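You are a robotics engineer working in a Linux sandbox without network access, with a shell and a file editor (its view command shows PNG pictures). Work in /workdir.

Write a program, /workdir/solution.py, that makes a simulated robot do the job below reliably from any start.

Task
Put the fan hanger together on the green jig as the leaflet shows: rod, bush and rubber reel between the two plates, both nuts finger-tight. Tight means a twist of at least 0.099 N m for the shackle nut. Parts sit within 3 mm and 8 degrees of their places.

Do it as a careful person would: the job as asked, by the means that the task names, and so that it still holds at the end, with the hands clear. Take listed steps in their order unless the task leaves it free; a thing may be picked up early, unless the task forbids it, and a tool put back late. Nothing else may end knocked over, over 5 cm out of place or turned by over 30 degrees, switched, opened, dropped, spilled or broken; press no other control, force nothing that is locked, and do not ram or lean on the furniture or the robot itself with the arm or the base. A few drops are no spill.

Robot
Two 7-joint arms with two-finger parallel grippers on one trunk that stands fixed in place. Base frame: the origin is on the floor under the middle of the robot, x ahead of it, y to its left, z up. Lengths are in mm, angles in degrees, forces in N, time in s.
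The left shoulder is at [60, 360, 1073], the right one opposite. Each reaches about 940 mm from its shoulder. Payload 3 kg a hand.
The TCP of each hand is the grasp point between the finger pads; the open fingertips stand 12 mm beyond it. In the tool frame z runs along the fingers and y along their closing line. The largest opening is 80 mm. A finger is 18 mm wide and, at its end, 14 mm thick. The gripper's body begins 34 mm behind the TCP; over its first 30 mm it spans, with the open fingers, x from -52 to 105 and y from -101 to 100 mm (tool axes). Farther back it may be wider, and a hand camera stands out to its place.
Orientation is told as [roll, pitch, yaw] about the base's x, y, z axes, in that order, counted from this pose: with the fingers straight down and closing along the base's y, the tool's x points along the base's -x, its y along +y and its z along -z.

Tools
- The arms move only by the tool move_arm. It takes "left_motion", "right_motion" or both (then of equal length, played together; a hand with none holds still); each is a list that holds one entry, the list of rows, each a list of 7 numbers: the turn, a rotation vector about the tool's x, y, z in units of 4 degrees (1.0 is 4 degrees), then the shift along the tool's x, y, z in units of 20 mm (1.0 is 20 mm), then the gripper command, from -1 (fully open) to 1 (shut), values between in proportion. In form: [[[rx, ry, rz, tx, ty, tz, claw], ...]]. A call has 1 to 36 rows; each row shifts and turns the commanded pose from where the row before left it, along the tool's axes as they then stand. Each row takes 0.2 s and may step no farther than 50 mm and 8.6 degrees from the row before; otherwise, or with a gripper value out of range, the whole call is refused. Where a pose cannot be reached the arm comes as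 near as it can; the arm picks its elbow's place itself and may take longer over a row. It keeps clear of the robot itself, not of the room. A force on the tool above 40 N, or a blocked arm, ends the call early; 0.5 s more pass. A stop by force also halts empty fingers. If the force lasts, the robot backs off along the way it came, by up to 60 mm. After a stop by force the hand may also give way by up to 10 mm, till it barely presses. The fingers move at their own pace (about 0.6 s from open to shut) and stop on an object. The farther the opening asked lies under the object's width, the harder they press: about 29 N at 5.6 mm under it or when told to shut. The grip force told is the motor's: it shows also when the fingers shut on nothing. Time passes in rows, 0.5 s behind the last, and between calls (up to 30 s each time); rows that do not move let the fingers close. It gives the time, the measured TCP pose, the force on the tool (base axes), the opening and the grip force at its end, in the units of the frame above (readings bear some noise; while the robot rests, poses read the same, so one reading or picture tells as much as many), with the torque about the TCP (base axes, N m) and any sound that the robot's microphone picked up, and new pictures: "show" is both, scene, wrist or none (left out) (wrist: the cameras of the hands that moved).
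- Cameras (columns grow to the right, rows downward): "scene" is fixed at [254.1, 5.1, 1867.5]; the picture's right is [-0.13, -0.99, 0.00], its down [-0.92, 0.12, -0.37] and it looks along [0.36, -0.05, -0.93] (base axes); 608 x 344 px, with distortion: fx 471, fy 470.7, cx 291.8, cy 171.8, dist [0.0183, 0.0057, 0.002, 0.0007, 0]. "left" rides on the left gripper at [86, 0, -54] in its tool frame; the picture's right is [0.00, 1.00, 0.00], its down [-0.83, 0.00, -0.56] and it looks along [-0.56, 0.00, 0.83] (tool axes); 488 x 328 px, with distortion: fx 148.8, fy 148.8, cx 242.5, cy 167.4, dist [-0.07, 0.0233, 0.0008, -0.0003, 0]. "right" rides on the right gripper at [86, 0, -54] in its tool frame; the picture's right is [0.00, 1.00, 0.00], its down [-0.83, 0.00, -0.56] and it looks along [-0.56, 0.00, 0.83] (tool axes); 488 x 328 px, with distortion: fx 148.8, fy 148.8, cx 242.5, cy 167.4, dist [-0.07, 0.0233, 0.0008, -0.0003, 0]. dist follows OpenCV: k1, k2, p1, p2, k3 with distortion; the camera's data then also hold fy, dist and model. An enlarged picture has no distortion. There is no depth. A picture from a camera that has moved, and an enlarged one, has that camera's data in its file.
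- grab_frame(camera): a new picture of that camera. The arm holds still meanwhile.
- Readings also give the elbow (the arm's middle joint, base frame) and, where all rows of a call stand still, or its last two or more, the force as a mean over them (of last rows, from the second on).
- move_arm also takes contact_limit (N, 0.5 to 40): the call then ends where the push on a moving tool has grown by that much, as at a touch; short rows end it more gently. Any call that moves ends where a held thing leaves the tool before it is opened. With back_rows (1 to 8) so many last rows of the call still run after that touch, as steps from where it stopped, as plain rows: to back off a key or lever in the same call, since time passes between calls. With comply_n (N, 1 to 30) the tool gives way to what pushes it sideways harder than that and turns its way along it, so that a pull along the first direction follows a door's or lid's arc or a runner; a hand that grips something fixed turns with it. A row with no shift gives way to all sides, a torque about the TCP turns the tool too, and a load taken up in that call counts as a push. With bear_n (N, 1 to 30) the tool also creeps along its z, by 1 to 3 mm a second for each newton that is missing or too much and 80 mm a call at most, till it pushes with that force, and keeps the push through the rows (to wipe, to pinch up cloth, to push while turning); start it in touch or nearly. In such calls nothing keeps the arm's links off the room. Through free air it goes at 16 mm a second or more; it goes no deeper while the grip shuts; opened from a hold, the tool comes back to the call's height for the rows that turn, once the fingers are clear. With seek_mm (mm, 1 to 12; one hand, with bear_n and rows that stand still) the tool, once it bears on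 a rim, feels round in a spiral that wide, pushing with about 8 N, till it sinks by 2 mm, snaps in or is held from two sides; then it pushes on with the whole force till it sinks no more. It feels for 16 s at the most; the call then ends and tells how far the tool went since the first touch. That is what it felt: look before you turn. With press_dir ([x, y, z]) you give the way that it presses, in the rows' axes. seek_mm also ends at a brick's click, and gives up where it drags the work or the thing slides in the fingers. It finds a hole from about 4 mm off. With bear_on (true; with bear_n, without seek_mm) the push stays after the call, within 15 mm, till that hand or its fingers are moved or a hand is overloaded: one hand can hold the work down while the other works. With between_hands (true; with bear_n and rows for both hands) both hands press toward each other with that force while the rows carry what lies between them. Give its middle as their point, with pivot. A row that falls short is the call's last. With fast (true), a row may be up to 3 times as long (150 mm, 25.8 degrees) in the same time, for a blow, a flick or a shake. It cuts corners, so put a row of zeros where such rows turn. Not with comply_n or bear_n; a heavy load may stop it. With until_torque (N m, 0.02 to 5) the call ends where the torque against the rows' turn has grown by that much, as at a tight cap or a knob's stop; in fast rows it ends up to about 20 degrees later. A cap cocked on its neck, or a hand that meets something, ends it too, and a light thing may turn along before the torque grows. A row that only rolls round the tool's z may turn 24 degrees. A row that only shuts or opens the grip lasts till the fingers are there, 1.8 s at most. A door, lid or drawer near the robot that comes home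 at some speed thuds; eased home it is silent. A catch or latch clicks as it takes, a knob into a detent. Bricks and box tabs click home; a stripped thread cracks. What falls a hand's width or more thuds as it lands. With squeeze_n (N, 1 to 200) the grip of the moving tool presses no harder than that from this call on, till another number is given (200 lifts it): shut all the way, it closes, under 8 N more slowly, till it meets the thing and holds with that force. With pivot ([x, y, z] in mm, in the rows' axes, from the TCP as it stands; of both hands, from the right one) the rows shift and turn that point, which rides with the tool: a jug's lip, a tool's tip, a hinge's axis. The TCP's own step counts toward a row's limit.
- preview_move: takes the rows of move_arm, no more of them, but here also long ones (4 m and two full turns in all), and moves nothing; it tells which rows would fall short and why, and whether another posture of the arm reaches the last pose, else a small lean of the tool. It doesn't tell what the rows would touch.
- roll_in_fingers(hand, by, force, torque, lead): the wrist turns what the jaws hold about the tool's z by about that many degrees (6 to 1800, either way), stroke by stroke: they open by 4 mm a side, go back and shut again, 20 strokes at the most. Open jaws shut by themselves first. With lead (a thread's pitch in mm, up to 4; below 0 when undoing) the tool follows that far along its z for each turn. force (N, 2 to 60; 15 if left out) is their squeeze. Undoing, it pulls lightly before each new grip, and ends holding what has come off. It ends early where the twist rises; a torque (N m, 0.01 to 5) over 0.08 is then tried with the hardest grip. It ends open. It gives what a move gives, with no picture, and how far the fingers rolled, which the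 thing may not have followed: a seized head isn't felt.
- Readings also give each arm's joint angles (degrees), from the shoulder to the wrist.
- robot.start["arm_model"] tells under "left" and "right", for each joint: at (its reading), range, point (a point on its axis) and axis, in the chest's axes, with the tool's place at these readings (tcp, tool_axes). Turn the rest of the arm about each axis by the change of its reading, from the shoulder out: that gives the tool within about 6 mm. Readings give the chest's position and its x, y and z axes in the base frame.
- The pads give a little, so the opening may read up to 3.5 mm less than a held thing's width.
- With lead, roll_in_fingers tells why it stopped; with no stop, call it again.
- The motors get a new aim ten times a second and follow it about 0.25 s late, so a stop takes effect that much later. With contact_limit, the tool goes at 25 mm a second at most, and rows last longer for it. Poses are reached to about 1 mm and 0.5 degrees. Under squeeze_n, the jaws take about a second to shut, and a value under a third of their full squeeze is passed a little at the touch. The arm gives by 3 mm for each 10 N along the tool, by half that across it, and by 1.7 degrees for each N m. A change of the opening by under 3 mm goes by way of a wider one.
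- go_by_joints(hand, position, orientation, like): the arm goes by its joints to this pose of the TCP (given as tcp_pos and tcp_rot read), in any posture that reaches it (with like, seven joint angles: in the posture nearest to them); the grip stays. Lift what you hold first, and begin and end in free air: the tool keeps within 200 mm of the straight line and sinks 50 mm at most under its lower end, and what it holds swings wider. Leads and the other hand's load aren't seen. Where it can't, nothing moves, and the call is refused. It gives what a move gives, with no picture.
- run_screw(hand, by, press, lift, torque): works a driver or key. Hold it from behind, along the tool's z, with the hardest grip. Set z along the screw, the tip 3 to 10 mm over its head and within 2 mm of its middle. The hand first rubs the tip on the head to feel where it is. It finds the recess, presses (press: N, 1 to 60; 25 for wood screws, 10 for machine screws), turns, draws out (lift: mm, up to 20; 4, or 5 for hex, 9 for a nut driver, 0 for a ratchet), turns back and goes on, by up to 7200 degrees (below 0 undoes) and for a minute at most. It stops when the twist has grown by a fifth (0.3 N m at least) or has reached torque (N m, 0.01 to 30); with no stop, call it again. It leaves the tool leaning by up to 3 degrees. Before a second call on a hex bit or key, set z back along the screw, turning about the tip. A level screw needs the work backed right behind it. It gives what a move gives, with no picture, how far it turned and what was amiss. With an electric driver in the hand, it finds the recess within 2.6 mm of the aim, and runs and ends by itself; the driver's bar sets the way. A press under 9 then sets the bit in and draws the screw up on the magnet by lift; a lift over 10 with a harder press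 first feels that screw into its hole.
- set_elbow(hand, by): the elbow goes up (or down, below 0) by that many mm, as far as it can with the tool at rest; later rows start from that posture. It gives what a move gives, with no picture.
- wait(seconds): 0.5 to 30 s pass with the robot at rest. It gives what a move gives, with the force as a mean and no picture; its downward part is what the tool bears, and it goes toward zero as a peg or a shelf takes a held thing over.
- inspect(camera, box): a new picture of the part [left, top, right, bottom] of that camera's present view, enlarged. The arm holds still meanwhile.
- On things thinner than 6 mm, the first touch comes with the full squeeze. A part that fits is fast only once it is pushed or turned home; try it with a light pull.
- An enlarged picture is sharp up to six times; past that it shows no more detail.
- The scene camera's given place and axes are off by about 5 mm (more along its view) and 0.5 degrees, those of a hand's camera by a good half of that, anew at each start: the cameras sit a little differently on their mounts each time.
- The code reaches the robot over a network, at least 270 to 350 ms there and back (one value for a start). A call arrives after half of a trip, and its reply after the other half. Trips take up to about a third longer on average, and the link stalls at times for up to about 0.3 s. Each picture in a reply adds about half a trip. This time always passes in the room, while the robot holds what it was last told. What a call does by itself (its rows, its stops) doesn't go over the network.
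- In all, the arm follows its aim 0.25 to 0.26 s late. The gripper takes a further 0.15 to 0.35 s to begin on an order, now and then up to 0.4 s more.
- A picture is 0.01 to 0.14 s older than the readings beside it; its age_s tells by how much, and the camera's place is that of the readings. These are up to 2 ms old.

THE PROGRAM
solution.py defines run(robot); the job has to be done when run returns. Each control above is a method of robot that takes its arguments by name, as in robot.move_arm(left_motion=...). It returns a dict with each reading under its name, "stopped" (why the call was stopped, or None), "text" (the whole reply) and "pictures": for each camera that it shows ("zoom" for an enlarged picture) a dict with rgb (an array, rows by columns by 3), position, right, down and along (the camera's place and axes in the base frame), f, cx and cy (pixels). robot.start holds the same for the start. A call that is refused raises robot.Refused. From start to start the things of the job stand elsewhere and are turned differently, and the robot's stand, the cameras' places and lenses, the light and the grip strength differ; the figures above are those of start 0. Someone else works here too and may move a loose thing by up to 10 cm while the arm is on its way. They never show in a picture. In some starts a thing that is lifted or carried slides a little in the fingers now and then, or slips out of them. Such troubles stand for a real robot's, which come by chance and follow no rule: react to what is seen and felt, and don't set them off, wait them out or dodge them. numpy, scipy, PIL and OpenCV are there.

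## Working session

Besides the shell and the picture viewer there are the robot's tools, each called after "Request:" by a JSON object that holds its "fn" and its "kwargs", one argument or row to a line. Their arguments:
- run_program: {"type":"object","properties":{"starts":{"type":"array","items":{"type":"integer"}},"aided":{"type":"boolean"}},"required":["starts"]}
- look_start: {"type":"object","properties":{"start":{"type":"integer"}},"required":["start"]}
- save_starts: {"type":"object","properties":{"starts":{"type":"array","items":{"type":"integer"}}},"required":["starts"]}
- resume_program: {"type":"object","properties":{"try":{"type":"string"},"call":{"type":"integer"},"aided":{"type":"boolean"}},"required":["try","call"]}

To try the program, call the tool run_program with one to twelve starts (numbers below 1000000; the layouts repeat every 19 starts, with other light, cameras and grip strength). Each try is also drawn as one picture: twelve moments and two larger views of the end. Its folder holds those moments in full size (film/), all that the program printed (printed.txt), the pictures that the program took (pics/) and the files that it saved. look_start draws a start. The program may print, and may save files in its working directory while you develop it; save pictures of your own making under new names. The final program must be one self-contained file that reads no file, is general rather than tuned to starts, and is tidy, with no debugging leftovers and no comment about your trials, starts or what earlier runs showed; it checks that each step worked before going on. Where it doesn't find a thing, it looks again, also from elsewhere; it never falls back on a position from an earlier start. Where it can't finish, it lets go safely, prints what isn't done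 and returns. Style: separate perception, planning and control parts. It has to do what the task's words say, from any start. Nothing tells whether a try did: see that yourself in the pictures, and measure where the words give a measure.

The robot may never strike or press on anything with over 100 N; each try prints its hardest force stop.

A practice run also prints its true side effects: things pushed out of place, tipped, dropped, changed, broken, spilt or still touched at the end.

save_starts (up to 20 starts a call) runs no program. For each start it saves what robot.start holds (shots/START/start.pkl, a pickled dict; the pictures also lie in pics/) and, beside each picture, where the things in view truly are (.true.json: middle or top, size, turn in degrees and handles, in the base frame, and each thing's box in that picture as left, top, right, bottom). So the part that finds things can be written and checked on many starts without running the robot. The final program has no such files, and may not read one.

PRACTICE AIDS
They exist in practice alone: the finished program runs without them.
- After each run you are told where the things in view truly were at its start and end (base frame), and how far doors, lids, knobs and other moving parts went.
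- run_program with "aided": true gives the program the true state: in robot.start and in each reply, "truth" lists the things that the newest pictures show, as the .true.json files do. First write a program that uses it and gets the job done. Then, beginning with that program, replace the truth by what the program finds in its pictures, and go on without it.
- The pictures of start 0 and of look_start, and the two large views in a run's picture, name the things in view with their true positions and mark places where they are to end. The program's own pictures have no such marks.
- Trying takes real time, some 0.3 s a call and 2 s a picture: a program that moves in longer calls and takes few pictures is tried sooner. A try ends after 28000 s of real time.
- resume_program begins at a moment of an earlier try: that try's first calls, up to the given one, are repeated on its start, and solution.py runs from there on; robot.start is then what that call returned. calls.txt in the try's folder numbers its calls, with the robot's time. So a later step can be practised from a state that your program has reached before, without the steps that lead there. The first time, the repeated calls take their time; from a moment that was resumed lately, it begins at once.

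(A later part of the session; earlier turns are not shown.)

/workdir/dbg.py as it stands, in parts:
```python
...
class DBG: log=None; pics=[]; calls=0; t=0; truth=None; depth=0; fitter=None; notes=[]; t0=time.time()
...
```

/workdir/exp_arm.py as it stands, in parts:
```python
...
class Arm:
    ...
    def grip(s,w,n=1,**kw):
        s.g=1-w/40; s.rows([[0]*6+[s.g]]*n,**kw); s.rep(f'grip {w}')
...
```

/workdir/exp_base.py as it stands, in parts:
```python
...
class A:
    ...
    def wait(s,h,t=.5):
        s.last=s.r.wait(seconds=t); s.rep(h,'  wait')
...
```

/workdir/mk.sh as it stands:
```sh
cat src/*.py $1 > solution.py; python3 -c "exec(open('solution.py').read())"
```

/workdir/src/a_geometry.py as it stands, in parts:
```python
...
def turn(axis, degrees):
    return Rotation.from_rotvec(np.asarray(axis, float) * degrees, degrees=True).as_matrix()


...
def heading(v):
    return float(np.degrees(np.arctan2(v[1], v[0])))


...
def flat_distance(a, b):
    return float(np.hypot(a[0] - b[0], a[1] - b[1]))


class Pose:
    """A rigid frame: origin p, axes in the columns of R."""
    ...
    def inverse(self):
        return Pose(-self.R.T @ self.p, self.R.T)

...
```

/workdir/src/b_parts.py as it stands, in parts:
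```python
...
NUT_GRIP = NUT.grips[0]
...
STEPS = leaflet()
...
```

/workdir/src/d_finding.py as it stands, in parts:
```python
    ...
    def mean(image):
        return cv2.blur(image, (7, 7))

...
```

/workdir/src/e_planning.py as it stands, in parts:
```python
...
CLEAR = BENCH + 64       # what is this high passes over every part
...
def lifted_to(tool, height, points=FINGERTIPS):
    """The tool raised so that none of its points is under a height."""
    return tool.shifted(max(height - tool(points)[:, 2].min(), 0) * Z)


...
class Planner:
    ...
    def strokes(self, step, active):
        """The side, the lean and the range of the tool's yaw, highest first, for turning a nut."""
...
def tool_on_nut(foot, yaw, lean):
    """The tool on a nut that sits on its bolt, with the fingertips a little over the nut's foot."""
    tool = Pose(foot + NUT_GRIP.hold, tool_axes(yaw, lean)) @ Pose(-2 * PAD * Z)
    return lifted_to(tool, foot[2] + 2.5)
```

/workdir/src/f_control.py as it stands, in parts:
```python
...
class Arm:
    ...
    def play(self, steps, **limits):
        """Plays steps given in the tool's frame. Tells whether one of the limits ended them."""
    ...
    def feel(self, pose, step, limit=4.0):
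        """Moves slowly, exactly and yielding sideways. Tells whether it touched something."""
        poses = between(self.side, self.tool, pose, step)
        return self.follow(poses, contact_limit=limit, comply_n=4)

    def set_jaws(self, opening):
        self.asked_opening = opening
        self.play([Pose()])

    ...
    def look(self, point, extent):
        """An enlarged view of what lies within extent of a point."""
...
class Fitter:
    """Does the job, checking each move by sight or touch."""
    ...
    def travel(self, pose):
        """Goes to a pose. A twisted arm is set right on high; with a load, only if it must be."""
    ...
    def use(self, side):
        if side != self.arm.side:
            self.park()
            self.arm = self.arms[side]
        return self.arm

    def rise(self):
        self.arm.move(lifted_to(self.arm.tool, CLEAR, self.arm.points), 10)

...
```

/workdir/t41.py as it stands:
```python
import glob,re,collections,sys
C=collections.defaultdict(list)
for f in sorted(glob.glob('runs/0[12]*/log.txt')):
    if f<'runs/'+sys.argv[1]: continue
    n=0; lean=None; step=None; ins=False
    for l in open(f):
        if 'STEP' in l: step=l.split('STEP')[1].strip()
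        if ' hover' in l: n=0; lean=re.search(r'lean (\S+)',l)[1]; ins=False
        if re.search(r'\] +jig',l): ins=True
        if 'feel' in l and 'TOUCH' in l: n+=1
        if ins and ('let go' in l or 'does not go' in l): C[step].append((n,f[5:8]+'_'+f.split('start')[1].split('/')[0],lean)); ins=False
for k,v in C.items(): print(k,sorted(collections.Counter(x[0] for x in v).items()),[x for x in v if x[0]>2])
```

Request:
{"fn": "run_program", "kwargs": {
  "starts": [190,191,164,165,166,167,168,169,170,152,153,156],
  "aided": true
}}

```text
start 190: the program ran to its end; ended at 714 s after 370 calls; force stops 0; side effects: none; picture: runs/026_start190/film.png
truly, at the start (base frame, mm): white down rod middle [600.0, 36.0, 826.0], turned -82.0 degrees; shackle bolt middle [676.0, 225.0, 822.0], turned -107.0 degrees; shackle plate middle [697.0, 352.0, 817.0], turned -52.0 degrees; shackle bolt middle [579.0, 390.0, 822.0], turned -8.0 degrees; shackle plate middle [662.0, 324.0, 817.0], turned -52.0 degrees; brass reel bush middle [675.0, -104.0, 810.0], turned -116.0 degrees; rubber hanger reel middle [799.0, -133.0, 810.0], turned -105.0 degrees; shackle nut middle [650.0, 192.0, 804.0], turned 98.0 degrees; shackle nut middle [599.0, 214.0, 804.0], turned 83.0 degrees; wooden rod rest middle [600.0, 36.0, 812.0], turned -82.0 degrees; wooden parts board middle [696.0, 351.0, 808.0], turned -52.0 degrees; burnt stator middle [945.0, -65.0, 919.0], turned 90.0 degrees; scorched rotor ring middle [945.0, -65.0, 865.0], turned 110.0 degrees; scorched rotor ring middle [945.0, -65.0, 839.0], turned 100.0 degrees; spent capacitor middle [905.0, 80.0, 827.0], turned -130.0 degrees; scorched rotor ring middle [945.0, -65.0, 813.0], turned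 90.0 degrees
truly, at the end (base frame, mm): white down rod middle [740.0, 46.0, 826.0], turned -90.0 degrees; shackle bolt middle [740.0, 148.0, 830.0], turned -98.0 degrees; shackle plate middle [740.0, 174.0, 838.0], turned -91.0 degrees; shackle bolt middle [740.0, 200.0, 830.0], turned -38.0 degrees; shackle plate middle [740.0, 175.0, 814.0], turned -90.0 degrees; brass reel bush middle [740.0, 200.0, 826.0], turned -96.0 degrees; rubber hanger reel middle [741.0, 200.0, 826.0], turned 166.0 degrees; shackle nut middle [740.0, 148.0, 844.0], turned -48.0 degrees; shackle nut middle [740.0, 200.0, 844.0], turned 53.0 degrees; wooden parts board middle [696.0, 351.0, 808.0], turned -52.0 degrees
The hanger is together and both nuts are tight.

start 191: the program ran to its end; ended at 842 s after 413 calls; force stops 0; side effects: none; picture: runs/026_start191/film.png
truly, at the start (base frame, mm): white down rod middle [459.0, -146.0, 826.0], turned -88.0 degrees; shackle bolt middle [445.0, 60.0, 822.0], turned -55.0 degrees; shackle plate middle [599.0, 215.0, 817.0], turned -119.0 degrees; shackle bolt middle [634.0, 109.0, 822.0], turned 127.0 degrees; shackle plate middle [559.0, 236.0, 817.0], turned -119.0 degrees; brass reel bush middle [528.0, -156.0, 810.0], turned -16.0 degrees; rubber hanger reel middle [632.0, -270.0, 810.0], turned 118.0 degrees; shackle nut middle [514.0, 96.0, 804.0], turned 118.0 degrees; shackle nut middle [494.0, 27.0, 804.0], turned -74.0 degrees; burnt stator middle [795.0, -215.0, 919.0], turned 90.0 degrees; scorched rotor ring middle [795.0, -215.0, 865.0], turned 110.0 degrees; scorched rotor ring middle [795.0, -215.0, 839.0], turned 100.0 degrees; wooden rod rest middle [459.0, -146.0, 812.0], turned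 -88.0 degrees; scorched rotor ring middle [795.0, -215.0, 813.0], turned 90.0 degrees; spent capacitor middle [755.0, -70.0, 827.0], turned -130.0 degrees; spent capacitor middle [805.0, -90.0, 827.0], turned 160.0 degrees
truly, at the end (base frame, mm): white down rod middle [590.0, -104.0, 826.0], turned -90.0 degrees; shackle bolt middle [590.0, 50.0, 830.0], turned -38.0 degrees; shackle plate middle [590.0, 25.0, 814.0], turned -90.0 degrees; shackle bolt middle [590.0, -2.0, 830.0], turned 82.0 degrees; shackle plate middle [590.0, 24.0, 838.0], turned -90.0 degrees; brass reel bush middle [590.0, 50.0, 826.0], turned -68.0 degrees; rubber hanger reel middle [591.0, 50.0, 826.0], turned 53.0 degrees; shackle nut middle [590.0, -2.0, 844.0], turned -2.0 degrees; shackle nut middle [590.0, 50.0, 844.0], turned -138.0 degrees; hanger leaflet middle [644.0, -567.0, 933.0], turned -103.0 degrees
truly, parts that move: slate fan motor shaft turns from 0 (shut) to 360 (open) degrees: 0 at the start, 0 to 0 on the way, 0 at the end
Trying again: the bolt is not in the fingers
The hanger is together and both nuts are tight.
['untwist']

start 164: the program ran to its end; ended at 737 s after 370 calls; force stops 0; side effects: none; picture: runs/026_start164/film.png
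truly, at the start (base frame, mm): white down rod middle [660.0, -196.0, 826.0], turned -97.0 degrees; shackle bolt middle [597.0, -158.0, 822.0], turned -148.0 degrees; shackle plate middle [749.0, 203.0, 817.0], turned -73.0 degrees; shackle bolt middle [569.0, -7.0, 822.0], turned -146.0 degrees; shackle plate middle [706.0, 189.0, 817.0], turned -73.0 degrees; brass reel bush middle [611.0, -323.0, 810.0], turned 23.0 degrees; rubber hanger reel middle [757.0, -298.0, 810.0], turned 92.0 degrees; shackle nut middle [691.0, -54.0, 804.0], turned 90.0 degrees; shackle nut middle [658.0, -29.0, 804.0], turned -144.0 degrees; wooden rod rest middle [660.0, -196.0, 812.0], turned -97.0 degrees; wooden parts board middle [748.0, 202.0, 808.0], turned -73.0 degrees; burnt stator middle [945.0, -265.0, 919.0], turned 90.0 degrees; scorched rotor ring middle [945.0, -265.0, 865.0], turned 110.0 degrees; spent capacitor middle [905.0, -120.0, 827.0], turned -130.0 degrees; scorched rotor ring middle [945.0, -265.0, 839.0], turned 100.0 degrees
truly, at the end (base frame, mm): white down rod middle [740.0, -154.0, 826.0], turned 90.0 degrees; shackle bolt middle [740.0, -52.0, 830.0], turned -158.0 degrees; shackle plate middle [739.0, -25.0, 838.0], turned -91.0 degrees; shackle bolt middle [740.0, 0.0, 830.0], turned -158.0 degrees; shackle plate middle [741.0, -25.0, 814.0], turned -90.0 degrees; brass reel bush middle [740.0, 1.0, 826.0], turned 68.0 degrees; rubber hanger reel middle [740.0, 1.0, 826.0], turned -152.0 degrees; shackle nut middle [740.0, -52.0, 844.0], turned -45.0 degrees; shackle nut middle [740.0, 0.0, 844.0], turned 143.0 degrees
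The hanger is together and both nuts are tight.

start 165: the program ran to its end; ended at 835 s after 401 calls; force stops 0; side effects: none; picture: runs/026_start165/film.png
truly, at the start (base frame, mm): white down rod middle [531.0, -54.0, 826.0], turned -92.0 degrees; shackle bolt middle [726.0, 258.0, 822.0], turned -96.0 degrees; shackle plate middle [575.0, 331.0, 817.0], turned -89.0 degrees; shackle bolt middle [640.0, 228.0, 822.0], turned -15.0 degrees; shackle plate middle [530.0, 331.0, 817.0], turned -89.0 degrees; brass reel bush middle [612.0, -173.0, 810.0], turned -84.0 degrees; rubber hanger reel middle [728.0, -171.0, 810.0], turned -90.0 degrees; shackle nut middle [663.0, 280.0, 804.0], turned 83.0 degrees; shackle nut middle [588.0, 138.0, 804.0], turned 65.0 degrees; wooden parts board middle [573.0, 331.0, 808.0], turned -89.0 degrees; wooden rod rest middle [531.0, -54.0, 812.0], turned -92.0 degrees; wound stator middle [898.0, 458.0, 879.0], turned 100.0 degrees; beige motor cover middle [903.0, 275.0, 817.0], turned 90.0 degrees; grey motor cover middle [898.0, 458.0, 818.0], turned 90.0 degrees; spent capacitor middle [855.0, 30.0, 827.0], turned -130.0 degrees
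truly, at the end (base frame, mm): white down rod middle [690.0, -4.0, 826.0], turned -90.0 degrees; shackle bolt middle [690.0, 98.0, 830.0], turned -98.0 degrees; shackle plate middle [690.0, 124.0, 838.0], turned -91.0 degrees; shackle bolt middle [690.0, 150.0, 830.0], turned -38.0 degrees; shackle plate middle [690.0, 125.0, 814.0], turned -90.0 degrees; brass reel bush middle [690.0, 150.0, 826.0], turned -122.0 degrees; rubber hanger reel middle [690.0, 150.0, 826.0], turned 2.0 degrees; shackle nut middle [690.0, 98.0, 844.0], turned -19.0 degrees; shackle nut middle [690.0, 150.0, 844.0], turned -37.0 degrees; wooden parts board middle [573.0, 331.0, 808.0], turned -89.0 degrees; hanger leaflet middle [758.0, -465.0, 933.0], turned -104.0 degrees
Trying again: the bush is not where it was seen
The hanger is together and both nuts are tight.
['untwist']

start 166: the program ran to its end; ended at 790 s after 393 calls; force stops 0; side effects: none; picture: runs/026_start166/film.png
truly, at the start (base frame, mm): white down rod middle [704.0, -44.0, 826.0], turned -84.0 degrees; shackle bolt middle [808.0, 304.0, 822.0], turned -164.0 degrees; shackle plate middle [704.0, 287.0, 817.0], turned -94.0 degrees; shackle bolt middle [808.0, 193.0, 822.0], turned 33.0 degrees; shackle plate middle [659.0, 290.0, 817.0], turned -94.0 degrees; brass reel bush middle [650.0, -223.0, 810.0], turned -73.0 degrees; rubber hanger reel middle [806.0, -151.0, 810.0], turned -119.0 degrees; shackle nut middle [649.0, 68.0, 804.0], turned 56.0 degrees; shackle nut middle [674.0, 155.0, 804.0], turned 114.0 degrees; wooden rod rest middle [704.0, -44.0, 812.0], turned -84.0 degrees; wooden parts board middle [702.0, 287.0, 808.0], turned -94.0 degrees; burnt stator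 middle [995.0, -115.0, 919.0], turned 90.0 degrees; scorched rotor ring middle [995.0, -115.0, 865.0], turned 110.0 degrees; scorched rotor ring middle [995.0, -115.0, 839.0], turned 100.0 degrees; spent capacitor middle [955.0, 30.0, 827.0], turned -130.0 degrees; hanger leaflet middle [858.0, -465.0, 933.0], turned -104.0 degrees
truly, at the end (base frame, mm): white down rod middle [790.0, -4.0, 827.0], turned -90.0 degrees; shackle bolt middle [790.0, 98.0, 830.0], turned -158.0 degrees; shackle plate middle [790.0, 124.0, 814.0], turned -89.0 degrees; shackle bolt middle [790.0, 150.0, 830.0], turned 23.0 degrees; shackle plate middle [790.0, 124.0, 838.0], turned -89.0 degrees; brass reel bush middle [790.0, 150.0, 826.0], turned -136.0 degrees; rubber hanger reel middle [790.0, 149.0, 826.0], turned 53.0 degrees; shackle nut middle [790.0, 98.0, 844.0], turned -23.0 degrees; shackle nut middle [790.0, 150.0, 844.0], turned 54.0 degrees
The hanger is together and both nuts are tight.
['untwist']

start 167: the program ran to its end; ended at 757 s after 389 calls; force stops 0; side effects: none; picture: runs/026_start167/film.png
truly, at the start (base frame, mm): white down rod middle [558.0, -46.0, 826.0], turned -80.0 degrees; shackle bolt middle [565.0, 114.0, 822.0], turned 170.0 degrees; shackle plate middle [653.0, 249.0, 817.0], turned -94.0 degrees; shackle bolt middle [710.0, 104.0, 822.0], turned 38.0 degrees; shackle plate middle [608.0, 252.0, 817.0], turned -94.0 degrees; brass reel bush middle [629.0, -263.0, 810.0], turned 2.0 degrees; rubber hanger reel middle [696.0, -228.0, 810.0], turned -140.0 degrees; shackle nut middle [499.0, 58.0, 804.0], turned 1.0 degrees; shackle nut middle [474.0, 0.0, 804.0], turned 126.0 degrees; wooden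 parts board middle [652.0, 249.0, 808.0], turned -94.0 degrees; wooden rod rest middle [558.0, -46.0, 812.0], turned -80.0 degrees; burnt stator middle [845.0, -165.0, 919.0], turned 90.0 degrees; wound stator middle [848.0, 408.0, 879.0], turned 100.0 degrees; scorched rotor ring middle [845.0, -165.0, 865.0], turned 110.0 degrees; beige motor cover middle [853.0, 225.0, 817.0], turned 90.0 degrees; scorched rotor ring middle [845.0, -165.0, 839.0], turned 100.0 degrees
truly, at the end (base frame, mm): white down rod middle [640.0, -54.0, 826.0], turned -90.0 degrees; shackle bolt middle [640.0, 100.0, 830.0], turned 143.0 degrees; shackle plate middle [639.0, 74.0, 814.0], turned -90.0 degrees; shackle bolt middle [640.0, 48.0, 830.0], turned -38.0 degrees; shackle plate middle [640.0, 74.0, 838.0], turned -89.0 degrees; brass reel bush middle [640.0, 100.0, 826.0], turned 129.0 degrees; rubber hanger reel middle [640.0, 100.0, 826.0], turned 179.0 degrees; shackle nut middle [640.0, 100.0, 844.0], turned -57.0 degrees; shackle nut middle [640.0, 48.0, 844.0], turned 14.0 degrees; hanger leaflet middle [708.0, -514.0, 933.0], turned -104.0 degrees
truly, parts that move: slate fan motor shaft turns from 0 (shut) to 360 (open) degrees: 0 at the start, 0 to 0 on the way, 0 at the end
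The hanger is together and both nuts are tight.
['untwist']

start 168: the program ran to its end; ended at 737 s after 374 calls; force stops 0; side effects: none; picture: runs/026_start168/film.png
truly, at the start (base frame, mm): white down rod middle [625.0, -64.0, 826.0], turned -112.0 degrees; shackle bolt middle [664.0, 108.0, 822.0], turned 109.0 degrees; shackle plate middle [733.0, 226.0, 817.0], turned -107.0 degrees; shackle bolt middle [775.0, 394.0, 822.0], turned -73.0 degrees; shackle plate middle [690.0, 240.0, 817.0], turned -107.0 degrees; brass reel bush middle [616.0, -250.0, 810.0], turned -114.0 degrees; rubber hanger reel middle [753.0, -218.0, 810.0], turned -93.0 degrees; shackle nut middle [618.0, 218.0, 804.0], turned 40.0 degrees; shackle nut middle [614.0, 131.0, 804.0], turned 100.0 degrees; wooden rod rest middle [625.0, -64.0, 812.0], turned -112.0 degrees; wooden parts board middle [731.0, 227.0, 808.0], turned -107.0 degrees; burnt stator middle [945.0, -165.0, 919.0], turned 90.0 degrees; scorched rotor ring middle [945.0, -165.0, 865.0], turned 110.0 degrees; scorched rotor ring middle [945.0, -165.0, 839.0], turned 100.0 degrees; hanger leaflet middle [808.0, -515.0, 933.0], turned -104.0 degrees; scorched rotor ring middle [945.0, -165.0, 813.0], turned 90.0 degrees
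truly, at the end (base frame, mm): white down rod middle [740.0, -54.0, 826.0], turned -90.0 degrees; shackle bolt middle [740.0, 100.0, 830.0], turned 83.0 degrees; shackle plate middle [741.0, 74.0, 814.0], turned -90.0 degrees; shackle bolt middle [740.0, 48.0, 830.0], turned -98.0 degrees; shackle plate middle [740.0, 74.0, 838.0], turned -90.0 degrees; brass reel bush middle [740.0, 100.0, 826.0], turned -98.0 degrees; rubber hanger reel middle [739.0, 100.0, 826.0], turned -9.0 degrees; shackle nut middle [740.0, 48.0, 844.0], turned -42.0 degrees; shackle nut middle [740.0, 100.0, 844.0], turned 72.0 degrees
The hanger is together and both nuts are tight.

start 169: the program ran to its end; ended at 909 s after 443 calls; force stops 0; side effects: none; picture: runs/026_start169/film.png
truly, at the start (base frame, mm): white down rod middle [561.0, -79.0, 826.0], turned -75.0 degrees; shackle bolt middle [703.0, 87.0, 822.0], turned -70.0 degrees; shackle plate middle [614.0, 274.0, 817.0], turned -115.0 degrees; shackle bolt middle [476.0, 94.0, 822.0], turned -136.0 degrees; shackle plate middle [573.0, 294.0, 817.0], turned -115.0 degrees; brass reel bush middle [485.0, -212.0, 810.0], turned -73.0 degrees; rubber hanger reel middle [655.0, -212.0, 810.0], turned -48.0 degrees; shackle nut middle [543.0, 168.0, 804.0], turned -4.0 degrees; shackle nut middle [514.0, 110.0, 804.0], turned 24.0 degrees; wooden parts board middle [613.0, 275.0, 808.0], turned -115.0 degrees; wooden rod rest middle [561.0, -79.0, 812.0], turned -75.0 degrees; wound stator middle [848.0, 408.0, 879.0], turned 100.0 degrees; burnt stator middle [845.0, -165.0, 919.0], turned 90.0 degrees; grey motor cover middle [848.0, 408.0, 818.0], turned 90.0 degrees; scorched rotor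 ring middle [845.0, -165.0, 865.0], turned 110.0 degrees; beige motor cover middle [853.0, 225.0, 817.0], turned 90.0 degrees
truly, at the end (base frame, mm): white down rod middle [640.0, -54.0, 827.0], turned -90.0 degrees; shackle bolt middle [640.0, 48.0, 830.0], turned -158.0 degrees; shackle plate middle [641.0, 74.0, 814.0], turned -90.0 degrees; shackle bolt middle [640.0, 100.0, 830.0], turned 142.0 degrees; shackle plate middle [640.0, 74.0, 838.0], turned -90.0 degrees; brass reel bush middle [640.0, 100.0, 826.0], turned -67.0 degrees; rubber hanger reel middle [641.0, 100.0, 826.0], turned 62.0 degrees; shackle nut middle [640.0, 48.0, 844.0], turned -83.0 degrees; shackle nut middle [640.0, 100.0, 844.0], turned -12.0 degrees; hanger leaflet middle [708.0, -515.0, 933.0], turned -104.0 degrees; wooden parts board middle [613.0, 275.0, 808.0], turned -115.0 degrees
truly, parts that move: slate fan motor shaft turns from 0 (shut) to 360 (open) degrees: 0 at the start, 0 to 0 on the way, 0 at the end
Trying again: the bolt is not in the fingers
Trying again: the bolt is not in the fingers
The hanger is together and both nuts are tight.
['untwist']

start 170: the program ran to its end; ended at 770 s after 381 calls; force stops 0; side effects: none; picture: runs/026_start170/film.png
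truly, at the start (base frame, mm): white down rod middle [513.0, 38.0, 826.0], turned -82.0 degrees; shackle bolt middle [550.0, 238.0, 822.0], turned -120.0 degrees; shackle plate middle [595.0, 339.0, 817.0], turned -101.0 degrees; shackle bolt middle [474.0, 316.0, 822.0], turned -101.0 degrees; shackle plate middle [550.0, 347.0, 817.0], turned -101.0 degrees; brass reel bush middle [487.0, -141.0, 810.0], turned -159.0 degrees; rubber hanger reel middle [684.0, -131.0, 810.0], turned -100.0 degrees; shackle nut middle [581.0, 178.0, 804.0], turned 124.0 degrees; shackle nut middle [508.0, 186.0, 804.0], turned -77.0 degrees; burnt stator middle [845.0, -65.0, 919.0], turned 90.0 degrees; scorched rotor ring middle [845.0, -65.0, 865.0], turned 110.0 degrees; scorched rotor ring middle [845.0, -65.0, 839.0], turned 100.0 degrees; wooden parts board middle [593.0, 339.0, 808.0], turned -101.0 degrees; scorched rotor ring middle [845.0, -65.0, 813.0], turned 90.0 degrees; wooden rod rest middle [513.0, 38.0, 812.0], turned -82.0 degrees; spent capacitor middle [805.0, 80.0, 827.0], turned -130.0 degrees
truly, at the end (base frame, mm): white down rod middle [640.0, 45.0, 826.0], turned -90.0 degrees; shackle bolt middle [640.0, 148.0, 830.0], turned -158.0 degrees; shackle plate middle [640.0, 174.0, 838.0], turned -90.0 degrees; shackle bolt middle [640.0, 200.0, 830.0], turned -157.0 degrees; shackle plate middle [640.0, 174.0, 814.0], turned -89.0 degrees; brass reel bush middle [640.0, 200.0, 826.0], turned -158.0 degrees; rubber hanger reel middle [640.0, 200.0, 826.0], turned 106.0 degrees; shackle nut middle [640.0, 148.0, 844.0], turned -6.0 degrees; shackle nut middle [640.0, 200.0, 844.0], turned -13.0 degrees; hanger leaflet middle [708.0, -415.0, 933.0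], turned -104.0 degrees; wooden parts board middle [593.0, 339.0, 808.0], turned -101.0 degrees
Trying again: the bolt is not in the fingers
The hanger is together and both nuts are tight.
['untwist']

start 152: the program ran to its end; ended at 830 s after 398 calls; force stops 0; side effects: none; picture: runs/026_start152/film.png
truly, at the start (base frame, mm): white down rod middle [600.0, 36.0, 826.0], turned -82.0 degrees; shackle bolt middle [676.0, 225.0, 822.0], turned -107.0 degrees; shackle plate middle [697.0, 352.0, 817.0], turned -52.0 degrees; shackle bolt middle [579.0, 390.0, 822.0], turned -8.0 degrees; shackle plate middle [662.0, 324.0, 817.0], turned -52.0 degrees; brass reel bush middle [675.0, -104.0, 810.0], turned -116.0 degrees; rubber hanger reel middle [799.0, -133.0, 810.0], turned -105.0 degrees; shackle nut middle [650.0, 192.0, 804.0], turned 98.0 degrees; shackle nut middle [599.0, 214.0, 804.0], turned 83.0 degrees; wooden rod rest middle [600.0, 36.0, 812.0], turned -82.0 degrees; wooden parts board middle [696.0, 351.0, 808.0], turned -52.0 degrees
truly, at the end (base frame, mm): white down rod middle [740.0, 46.0, 826.0], turned -90.0 degrees; shackle bolt middle [740.0, 148.0, 830.0], turned -98.0 degrees; shackle plate middle [740.0, 174.0, 814.0], turned -89.0 degrees; shackle bolt middle [740.0, 200.0, 830.0], turned -37.0 degrees; shackle plate middle [739.0, 174.0, 838.0], turned -89.0 degrees; brass reel bush middle [739.0, 200.0, 826.0], turned -113.0 degrees; rubber hanger reel middle [740.0, 200.0, 826.0], turned -160.0 degrees; shackle nut middle [740.0, 148.0, 844.0], turned -49.0 degrees; shackle nut middle [740.0, 200.0, 844.0], turned 80.0 degrees; wooden parts board middle [696.0, 351.0, 808.0], turned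 -52.0 degrees
Trying again: the nut is not in the fingers
The hanger is together and both nuts are tight.

start 153: the program ran to its end; ended at 769 s after 378 calls; force stops 0; side effects: none; picture: runs/026_start153/film.png
truly, at the start (base frame, mm): white down rod middle [459.0, -146.0, 826.0], turned -88.0 degrees; shackle bolt middle [445.0, 60.0, 822.0], turned -55.0 degrees; shackle plate middle [598.0, 215.0, 817.0], turned -119.0 degrees; shackle bolt middle [634.0, 109.0, 822.0], turned 127.0 degrees; shackle plate middle [559.0, 237.0, 817.0], turned -119.0 degrees; brass reel bush middle [528.0, -155.0, 810.0], turned -16.0 degrees; rubber hanger reel middle [632.0, -270.0, 810.0], turned 118.0 degrees; shackle nut middle [514.0, 96.0, 804.0], turned 118.0 degrees; shackle nut middle [494.0, 28.0, 804.0], turned -74.0 degrees; wooden parts board middle [597.0, 216.0, 808.0], turned -119.0 degrees; burnt stator middle [795.0, -215.0, 919.0], turned 90.0 degrees; scorched rotor ring middle [795.0, -215.0, 865.0], turned 110.0 degrees; wound stator middle [798.0, 358.0, 879.0], turned 100.0 degrees; scorched rotor ring middle [795.0, -215.0, 839.0], turned 100.0 degrees; beige motor cover middle [803.0, 175.0, 817.0], turned 90.0 degrees; wooden rod rest middle [459.0, -146.0, 812.0], turned -88.0 degrees
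truly, at the end (base frame, mm): white down rod middle [590.0, -104.0, 826.0], turned -90.0 degrees; shackle bolt middle [590.0, 50.0, 830.0], turned -98.0 degrees; shackle plate middle [590.0, 25.0, 814.0], turned -89.0 degrees; shackle bolt middle [590.0, -2.0, 830.0], turned 142.0 degrees; shackle plate middle [590.0, 24.0, 838.0], turned -90.0 degrees; brass reel bush middle [590.0, 50.0, 826.0], turned 46.0 degrees; rubber hanger reel middle [589.0, 50.0, 826.0], turned 145.0 degrees; shackle nut middle [590.0, -2.0, 844.0], turned 18.0 degrees; shackle nut middle [590.0, 50.0, 844.0], turned -167.0 degrees; hanger leaflet middle [644.0, -567.0, 933.0], turned -103.0 degrees
truly, parts that move: slate fan motor shaft turns from 0 (shut) to 360 (open) degrees: 0 at the start, 0 to 0 on the way, 0 at the end
The hanger is together and both nuts are tight.
['untwist']

start 156: the program ran to its end; ended at 942 s after 453 calls; force stops 0; side effects: none; picture: runs/026_start156/film.png
truly, at the start (base frame, mm): white down rod middle [651.0, -181.0, 826.0], turned -88.0 degrees; shackle bolt middle [872.0, 59.0, 822.0], turned -25.0 degrees; shackle plate middle [745.0, 175.0, 817.0], turned -122.0 degrees; shackle bolt middle [710.0, -73.0, 822.0], turned 5.0 degrees; shackle plate middle [707.0, 198.0, 817.0], turned -122.0 degrees; brass reel bush middle [812.0, -279.0, 810.0], turned 142.0 degrees; rubber hanger reel middle [714.0, -268.0, 810.0], turned -71.0 degrees; shackle nut middle [714.0, 46.0, 804.0], turned 110.0 degrees; shackle nut middle [636.0, -38.0, 804.0], turned -145.0 degrees; wooden parts board middle [744.0, 175.0, 808.0], turned -122.0 degrees; wooden rod rest middle [651.0, -181.0, 812.0], turned -88.0 degrees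; wound stator middle [998.0, 308.0, 879.0], turned 100.0 degrees
truly, at the end (base frame, mm): white down rod middle [790.0, -153.0, 826.0], turned 90.0 degrees; shackle bolt middle [790.0, -52.0, 830.0], turned -38.0 degrees; shackle plate middle [789.0, -25.0, 838.0], turned 89.0 degrees; shackle bolt middle [790.0, 0.0, 830.0], turned -37.0 degrees; shackle plate middle [790.0, -25.0, 815.0], turned -90.0 degrees; brass reel bush middle [790.0, 1.0, 827.0], turned 130.0 degrees; rubber hanger reel middle [790.0, 1.0, 827.0], turned -160.0 degrees; shackle nut middle [789.0, -52.0, 844.0], turned 157.0 degrees; shackle nut middle [789.0, 0.0, 844.0], turned -133.0 degrees
The hanger is together and both nuts are tight.
```

```bash
cd /workdir; python3 t41.py 026; grep -h -A1 UNTWIST runs/026*/log.txt | grep -v '^--' | cut -c1-130; grep SHORT runs/026*/log.txt | wc -l; grep -h "REFUSED\|TEXT" runs/026*/log.txt | cut -c1-200 | head; echo; for r in 190 164 156; do grep " mv " runs/026_start$r/log.txt | grep -i "torque\|twist\|asked" | cut -c1-200; done
```

```text
outer bolt [(1, 10), (2, 1), (3, 1)] [(3, '026_165', '-0')]
inner bolt [(1, 7), (3, 4), (4, 1)] [(4, '026_156', '-23'), (3, '026_166', '0'), (3, '026_167', '-0'), (3, '026_190', '-0'), (3, '026_191', '-0')]
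lower plate [(1, 12)] []
bush [(1, 12)] []
reel [(1, 8), (2, 1), (3, 3)] [(3, '026_152', '38'), (3, '026_167', '30'), (3, '026_191', '20')]
rod [(1, 12)] []
upper plate [(1, 11), (3, 1)] [(3, '026_191', '-0')]
outer nut [(1, 12)] []
inner nut [(1, 13)] []
[142 322s p55] UNTWIST left [-119. -43.6 107.1 76. 40.9 88.5 -7.4] None
[143 326s p55]   untwisted [11.8 23. 2.5 78.4 -1.2 78.7 14.2] [720.8 199.8 1129.9] None
[172 406s p67] UNTWIST left [-119.5 -42.8 108.5 76.4 40.2 87.7 -6.9] None
[173 411s p67]   untwisted [12.2 22.8 1.8 78.5 -0.7 78.8 13.8] [719.6 200.3 1130.7] None
[152 356s p55] UNTWIST left [-120.6 -40.3 111.6 76.9 36.9 86.7 -5.8] None
[153 361s p55]   untwisted [11.6 22.8 2.6 78.6 -1.1 78.6 14.2] [719.8 199.8 1130.2] None
[112 251s p45] UNTWIST left [-125.7 -34.5 122.4 77.6 29.1 83.1 -1.6] None
[113 256s p45]   untwisted [12.1 22.8 2. 78.6 -0.7 78.6 14.1] [719.9 199.5 1130.5] None
[58 156s p27] UNTWIST left [-120.1 -42.3 109.2 76.5 39.4 87.6 -6.9] None
[59 161s p27]   untwisted [12. 22.6 2. 79. -0.6 78.3 13.7] [719.6 200.3 1129.8] None
[47 141s p25] UNTWIST left [-122.3 -36.3 117. 78.3 32.2 83.9 -4.1] None
[48 146s p25]   untwisted [11.5 22.8 2.7 78.6 -0.9 78.7 14.3] [719.7 199.4 1130.1] None
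[70 203s p37] UNTWIST left [-116.9 -47. 102.2 77.3 45.4 90.1 -9.3] None
[71 208s p37]   untwisted [11.5 22.7 2.7 78.9 -1.1 78.3 14.1] [719.9 200. 1129.3] None
17

[261 529s p84]     mv 11 [740.1, 199.9, 852.4] [-0.1, 0.1, -144.9] F [0.7, -1.8, -0.4] [-0.05, 0.04, -0.03] o 12.7 stopped in row 10 (left hand): the torque grew by the amount asked
[268 540s p85]     mv 36 [741.2, 200.5, 854.5] [0.1, -0.2, 23.6] F [0.0, -0.5, 0.1] [0.01, 0.02, 0.05] o 12.5 stopped in row 6 (left hand): the torque grew by the amount asked
[345 674s p101]     mv 14 [740.6, 147.7, 853.9] [-0.1, 0.0, -41.4] F [0.2, -2.2, -0.3] [0.0, 0.01, 0.02] o 12.3 stopped in row 8 (left hand): the torque grew by the amount asked
[352 689s p102]     mv 36 [740.8, 148.6, 853.8] [-0.1, 0.3, 41.1] F [0.0, 0.1, 1.1] [0.01, 0.02, -0.04] o 12.6 stopped in row 17 (left hand): the torque grew by the amount asked
[361 702s p105]     mv 36 [740.3, 200.1, 854.0] [0.0, 0.0, 82.0] F [0.1, 0.5, 0.4] [-0.03, 0.02, 0.02] o 12.7 stopped in row 3 (left hand): the torque grew by the amount asked
[254 531s p82]     mv 11 [739.8, 0.5, 854.4] [0.0, 0.0, -113.4] F [-0.3, 0.9, -0.1] [0.01, 0.0, 0.03] o 12.3 stopped in row 8 (left hand): the torque grew by the amount asked
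[261 543s p83]     mv 36 [740.0, 0.4, 853.3] [0.1, 0.4, 51.6] F [-0.4, 0.9, 1.2] [0.05, 0.0, 0.08] o 12.5 stopped in row 7 (left hand): the torque grew by the amount asked
[345 697s p100]     mv 14 [740.6, -51.6, 853.6] [0.2, 0.2, 17.5] F [-1.1, 0.8, -0.4] [-0.02, 0.03, 0.02] o 12.3 stopped in row 4 (left hand): the torque grew by the amount asked
[352 711s p101]     mv 36 [740.3, -51.8, 853.3] [0.0, 0.0, -14.6] F [0.2, 0.5, -0.1] [-0.02, -0.01, -0.05] o 12.3 stopped in row 15 (left hand): the torque grew by the amount asked
[361 724s p104]     mv 36 [740.6, 1.0, 853.6] [0.0, 0.0, 52.6] F [-0.3, -0.4, 0.1] [0.0, 0.01, -0.01] o 12.6 stopped in row 3 (left hand): the torque grew by the amount asked
[343 730s p96]     mv 17 [788.9, 0.6, 856.3] [0.4, -10.4, -21.2] F [0.7, -0.4, 1.0] [0.01, -0.02, -0.05] o 11.8 stopped in row 8 (left hand): the torque grew by the amount asked
[350 743s p97]     mv 36 [788.8, -0.1, 855.5] [-0.2, -9.8, 18.1] F [0.5, 0.2, 0.6] [0.06, 0.0, 0.05] o 12.1 stopped in row 10 (left hand): the torque grew by the amount asked
[428 897s p113]     mv 11 [789.8, -51.9, 853.2] [0.2, -0.1, -22.6] F [0.2, 0.7, -0.5] [-0.02, -0.02, 0.03] o 12.5 stopped in row 10 (right hand): the torque grew by the amount asked
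[435 912s p114]     mv 36 [789.2, -51.6, 854.4] [0.1, 0.4, -174.3] F [0.3, -1.6, -0.4] [-0.01, -0.01, 0.01] o 12.5 stopped in row 14 (right hand): the torque grew by the amount asked
[444 928s p117]     mv 36 [789.2, -0.3, 854.8] [-0.3, -9.8, 77.2] F [0.4, -0.1, 0.0] [-0.01, -0.01, -0.02] o 12.4 stopped in row 3 (right hand): the torque grew by the amount asked
```

```bash
cd /workdir; cat > meas.py <<'E'

# ---------------- practice only: measures the twist that each nut bears after the job
_asm=Fitter.assemble
def assemble(s):
    _asm(s)
    for step in STEPS[-2:]:
        side,lean,hi,lo=s.planner.strokes(step,s.arm.side); arm=s.use(side); sc=s.scene
        nut=sc.jig[side]@sc.fitted[step]; yaw=hi-(hi-heading(nut.R[:,0]))%60; grip=tool_on_nut(nut.p,yaw,lean)
        arm.asked_opening=NUT_GRIP.opening; s.travel(lifted_to(grip,CLEAR)); arm.feel(grip,4,8.)
        def tq():
            return np.mean([s.robot.wait(seconds=.5)[side+'_ft_torque'][2] for _ in range(8)])
        def ang():
            arm.look(nut.p,14); t=DBG.truth; t=t['things'] if isinstance(t,dict) else t
            return min((x for x in t if x['name'].endswith('nut')),key=lambda x:flat_distance(x['centre'],nut.p))['yaw']
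        z=tq(); out=[ang()]; arm.set_jaws(0.)
        for k in range(10):
            row=grip.inverse()@Pose(nut.p,turn(Z,-.6))@Pose(-nut.p)@grip
            arm.play([row]); out.append((round(float(tq()-z),2),ang()))
            if abs(out[-1][0])>.3: break
        print(step.name,lean,out); arm.set_jaws(NUT_GRIP.opening); s.rise()
Fitter.assemble=assemble
E
sh mk.sh "dbg.py meas.py"
```

```text
(no output)
```

Request:
{"fn": "run_program", "kwargs": {
  "starts": [175,180],
  "aided": true
}}

```text
start 175: the program ran to its end; ended at 1173 s after 679 calls; force stops 0; side effects: none; picture: runs/027_start175/film.png
truly, at the start (base frame, mm): white down rod middle [651.0, -181.0, 826.0], turned -88.0 degrees; shackle bolt middle [872.0, 58.0, 822.0], turned -25.0 degrees; shackle plate middle [745.0, 174.0, 817.0], turned -122.0 degrees; shackle bolt middle [710.0, -73.0, 822.0], turned 5.0 degrees; shackle plate middle [707.0, 198.0, 817.0], turned -122.0 degrees; brass reel bush middle [812.0, -279.0, 810.0], turned 142.0 degrees; rubber hanger reel middle [714.0, -268.0, 810.0], turned -71.0 degrees; shackle nut middle [714.0, 46.0, 804.0], turned 110.0 degrees; shackle nut middle [636.0, -38.0, 804.0], turned -145.0 degrees; wooden parts board middle [744.0, 175.0, 808.0], turned -122.0 degrees; wooden rod rest middle [651.0, -181.0, 812.0], turned -88.0 degrees
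truly, at the end (base frame, mm): white down rod middle [790.0, -153.0, 827.0], turned 90.0 degrees; shackle bolt middle [790.0, -52.0, 830.0], turned -39.0 degrees; shackle plate middle [790.0, -25.0, 815.0], turned -90.0 degrees; shackle bolt middle [790.0, 0.0, 830.0], turned -38.0 degrees; shackle plate middle [790.0, -26.0, 839.0], turned -91.0 degrees; brass reel bush middle [790.0, 0.0, 827.0], turned -135.0 degrees; rubber hanger reel middle [790.0, 0.0, 827.0], turned -152.0 degrees; shackle nut middle [790.0, -52.0, 845.0], turned 151.0 degrees; shackle nut middle [790.0, 0.0, 845.0], turned -119.0 degrees
outer nut -10 [-117.0, (0.06, -118.0), (0.06, -118.0), (0.05, -119.0), (0.07, -119.0), (0.07, -120.0), (0.07, -120.0), (0.06, -121.0), (0.07, -121.0), (0.08, -122.0), (0.08, -122.0)]
inner nut 0 [158.0, (0.04, 157.0), (0.04, 156.0), (0.05, 155.0), (0.05, 155.0), (0.01, 154.0), (0.04, 154.0), (0.03, 153.0), (0.04, 152.0), (0.04, 152.0), (0.05, 151.0)]
The hanger is together and both nuts are tight.

start 180: the program ran to its end; ended at 1039 s after 605 calls; force stops 0; side effects: none; picture: runs/027_start180/film.png
truly, at the start (base frame, mm): white down rod middle [529.0, -151.0, 826.0], turned -92.0 degrees; shackle bolt middle [710.0, 13.0, 822.0], turned 165.0 degrees; shackle plate middle [641.0, 252.0, 817.0], turned -94.0 degrees; shackle bolt middle [580.0, -44.0, 822.0], turned -68.0 degrees; shackle plate middle [596.0, 255.0, 817.0], turned -94.0 degrees; brass reel bush middle [473.0, -276.0, 810.0], turned -95.0 degrees; rubber hanger reel middle [624.0, -279.0, 810.0], turned -108.0 degrees; shackle nut middle [490.0, 78.0, 804.0], turned 68.0 degrees; shackle nut middle [561.0, 73.0, 804.0], turned 12.0 degrees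; wooden rod rest middle [529.0, -151.0, 812.0], turned -92.0 degrees; wooden parts board middle [639.0, 252.0, 808.0], turned -94.0 degrees; wound stator middle [848.0, 358.0, 879.0], turned 100.0 degrees; burnt stator middle [845.0, -215.0, 919.0], turned 90.0 degrees; beige motor cover middle [853.0, 175.0, 817.0], turned 90.0 degrees; scorched rotor ring middle [845.0, -215.0, 865.0], turned 110.0 degrees; spent capacitor middle [805.0, -70.0, 827.0], turned -130.0 degrees
truly, at the end (base frame, mm): white down rod middle [640.0, -103.0, 826.0], turned -90.0 degrees; shackle bolt middle [640.0, -2.0, 830.0], turned 140.0 degrees; shackle plate middle [640.0, 25.0, 814.0], turned -89.0 degrees; shackle bolt middle [640.0, 50.0, 830.0], turned -158.0 degrees; shackle plate middle [640.0, 24.0, 838.0], turned -91.0 degrees; brass reel bush middle [640.0, 50.0, 826.0], turned -66.0 degrees; rubber hanger reel middle [640.0, 51.0, 826.0], turned -16.0 degrees; shackle nut middle [640.0, 50.0, 844.0], turned 16.0 degrees; shackle nut middle [640.0, -2.0, 844.0], turned -117.0 degrees; hanger leaflet middle [710.0, -565.0, 933.0], turned -103.0 degrees
outer nut 0 [19.0, (0.02, 19.0), (0.03, 19.0), (0.05, 18.0), (0.05, 17.0), (0.05, 17.0), (0.06, 16.0), (0.06, 16.0), (0.07, 15.0), (0.07, 14.0), (0.08, 14.0)]
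inner nut 0 [-112.0, (0.02, -112.0), (0.03, -113.0), (0.03, -113.0), (0.03, -114.0), (0.02, -114.0), (0.04, -115.0), (0.04, -116.0), (0.05, -116.0), (0.03, -117.0), (0.07, -118.0)]
The hanger is together and both nuts are tight.
```

```bash
cd /workdir; ls runs | sed 's/_start.*//' | uniq -c | tr '\n' ' '; echo; grep -l "torque" e*.py; for f in runs/00*/printed.txt runs/010*/printed.txt; do echo "== $f $(wc -l < $f) $(grep -ci 'torque\|twist' $f)"; done; grep " mv " runs/027_start180/log.txt | tail -12 | cut -c1-190
```

```text
      1 002       1 003       1 005       1 006       1 007       1 008       1 009       1 010       1 011       6 012       8 013       4 014       2 015       1 016       6 017      12 018      10 019      12 020      12 021       8 022      12 023       4 024      12 025      12 026       2 027 
e3.py
e4.py
e5.py
exp_arm.py
== runs/002_start0/printed.txt 43 2
== runs/003_start0/printed.txt 64 0
== runs/005_start11/printed.txt 44 0
== runs/006_start11/printed.txt 112 0
== runs/007_start0/printed.txt 68 0
== runs/008_start0/printed.txt 101 0
== runs/009_start0/printed.txt 63 1
== runs/010_start0/printed.txt 63 1
[324 664s p97]     mv 11 [639.8, -2.0, 856.0] [-0.3, -0.1, 132.4] F [-1.6, 0.1, 0.1] [0.02, 0.03, -0.01] o 12.3 
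[327 670s p97]     mv 14 [639.4, -1.8, 861.9] [-0.1, -0.1, 73.0] F [0.7, 0.9, 0.4] [-0.02, -0.02, 0.03] o 26.4 
[331 678s p98]     mv 11 [639.8, -2.2, 856.7] [-0.3, 0.0, 132.2] F [-0.6, 0.5, 0.7] [0.07, -0.02, 0.01] o 12.2 
[334 684s p98]     mv 14 [640.0, -2.3, 862.9] [-0.1, 0.2, 72.9] F [0.1, 1.1, 0.0] [-0.02, -0.01, -0.03] o 26.4 
[338 692s p99]     mv 11 [639.7, -1.8, 855.5] [0.0, -0.1, 132.5] F [-1.8, -0.6, 1.4] [-0.01, 0.1, 0.0] o 12.3 
[341 698s p99]     mv 14 [640.1, -2.5, 860.2] [0.2, -0.4, 72.9] F [-0.1, 0.9, 0.8] [-0.03, 0.01, 0.02] o 26.2 
[345 704s p100]     mv 14 [639.9, -1.2, 854.5] [0.4, 0.2, 132.3] F [-2.4, -1.1, 0.0] [-0.04, 0.09, 0.0] o 12.4 
[348 710s p100]     mv 14 [640.3, -1.0, 860.3] [-0.1, 0.2, 73.2] F [0.0, 0.0, -0.1] [-0.04, 0.05, -0.02] o 26.4 
[352 716s p101]     mv 14 [640.1, -2.1, 854.5] [0.0, 0.0, -50.5] F [0.2, -1.6, 0.7] [-0.05, 0.03, 0.0] o 12.2 stopped in row 8 (left hand): the torque grew by the amount asked
[355 720s p101]     mv 6 [640.5, -1.6, 860.5] [0.1, 0.0, 70.0] F [-0.3, -0.1, -0.4] [-0.01, 0.01, -0.01] o 26.2 
[359 730s p102]     mv 36 [639.4, -1.9, 854.3] [-0.1, -0.5, 38.2] F [1.2, 1.2, -0.7] [0.01, -0.07, -0.05] o 12.4 stopped in row 15 (left hand): the torque grew by the amount asked
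[368 742s p105]     mv 36 [639.7, 50.2, 853.7] [0.0, 0.2, 49.2] F [-0.5, 0.5, 0.4] [-0.02, 0.01, -0.06] o 12.4 stopped in row 3 (left hand): the torque grew by the amount asked
```

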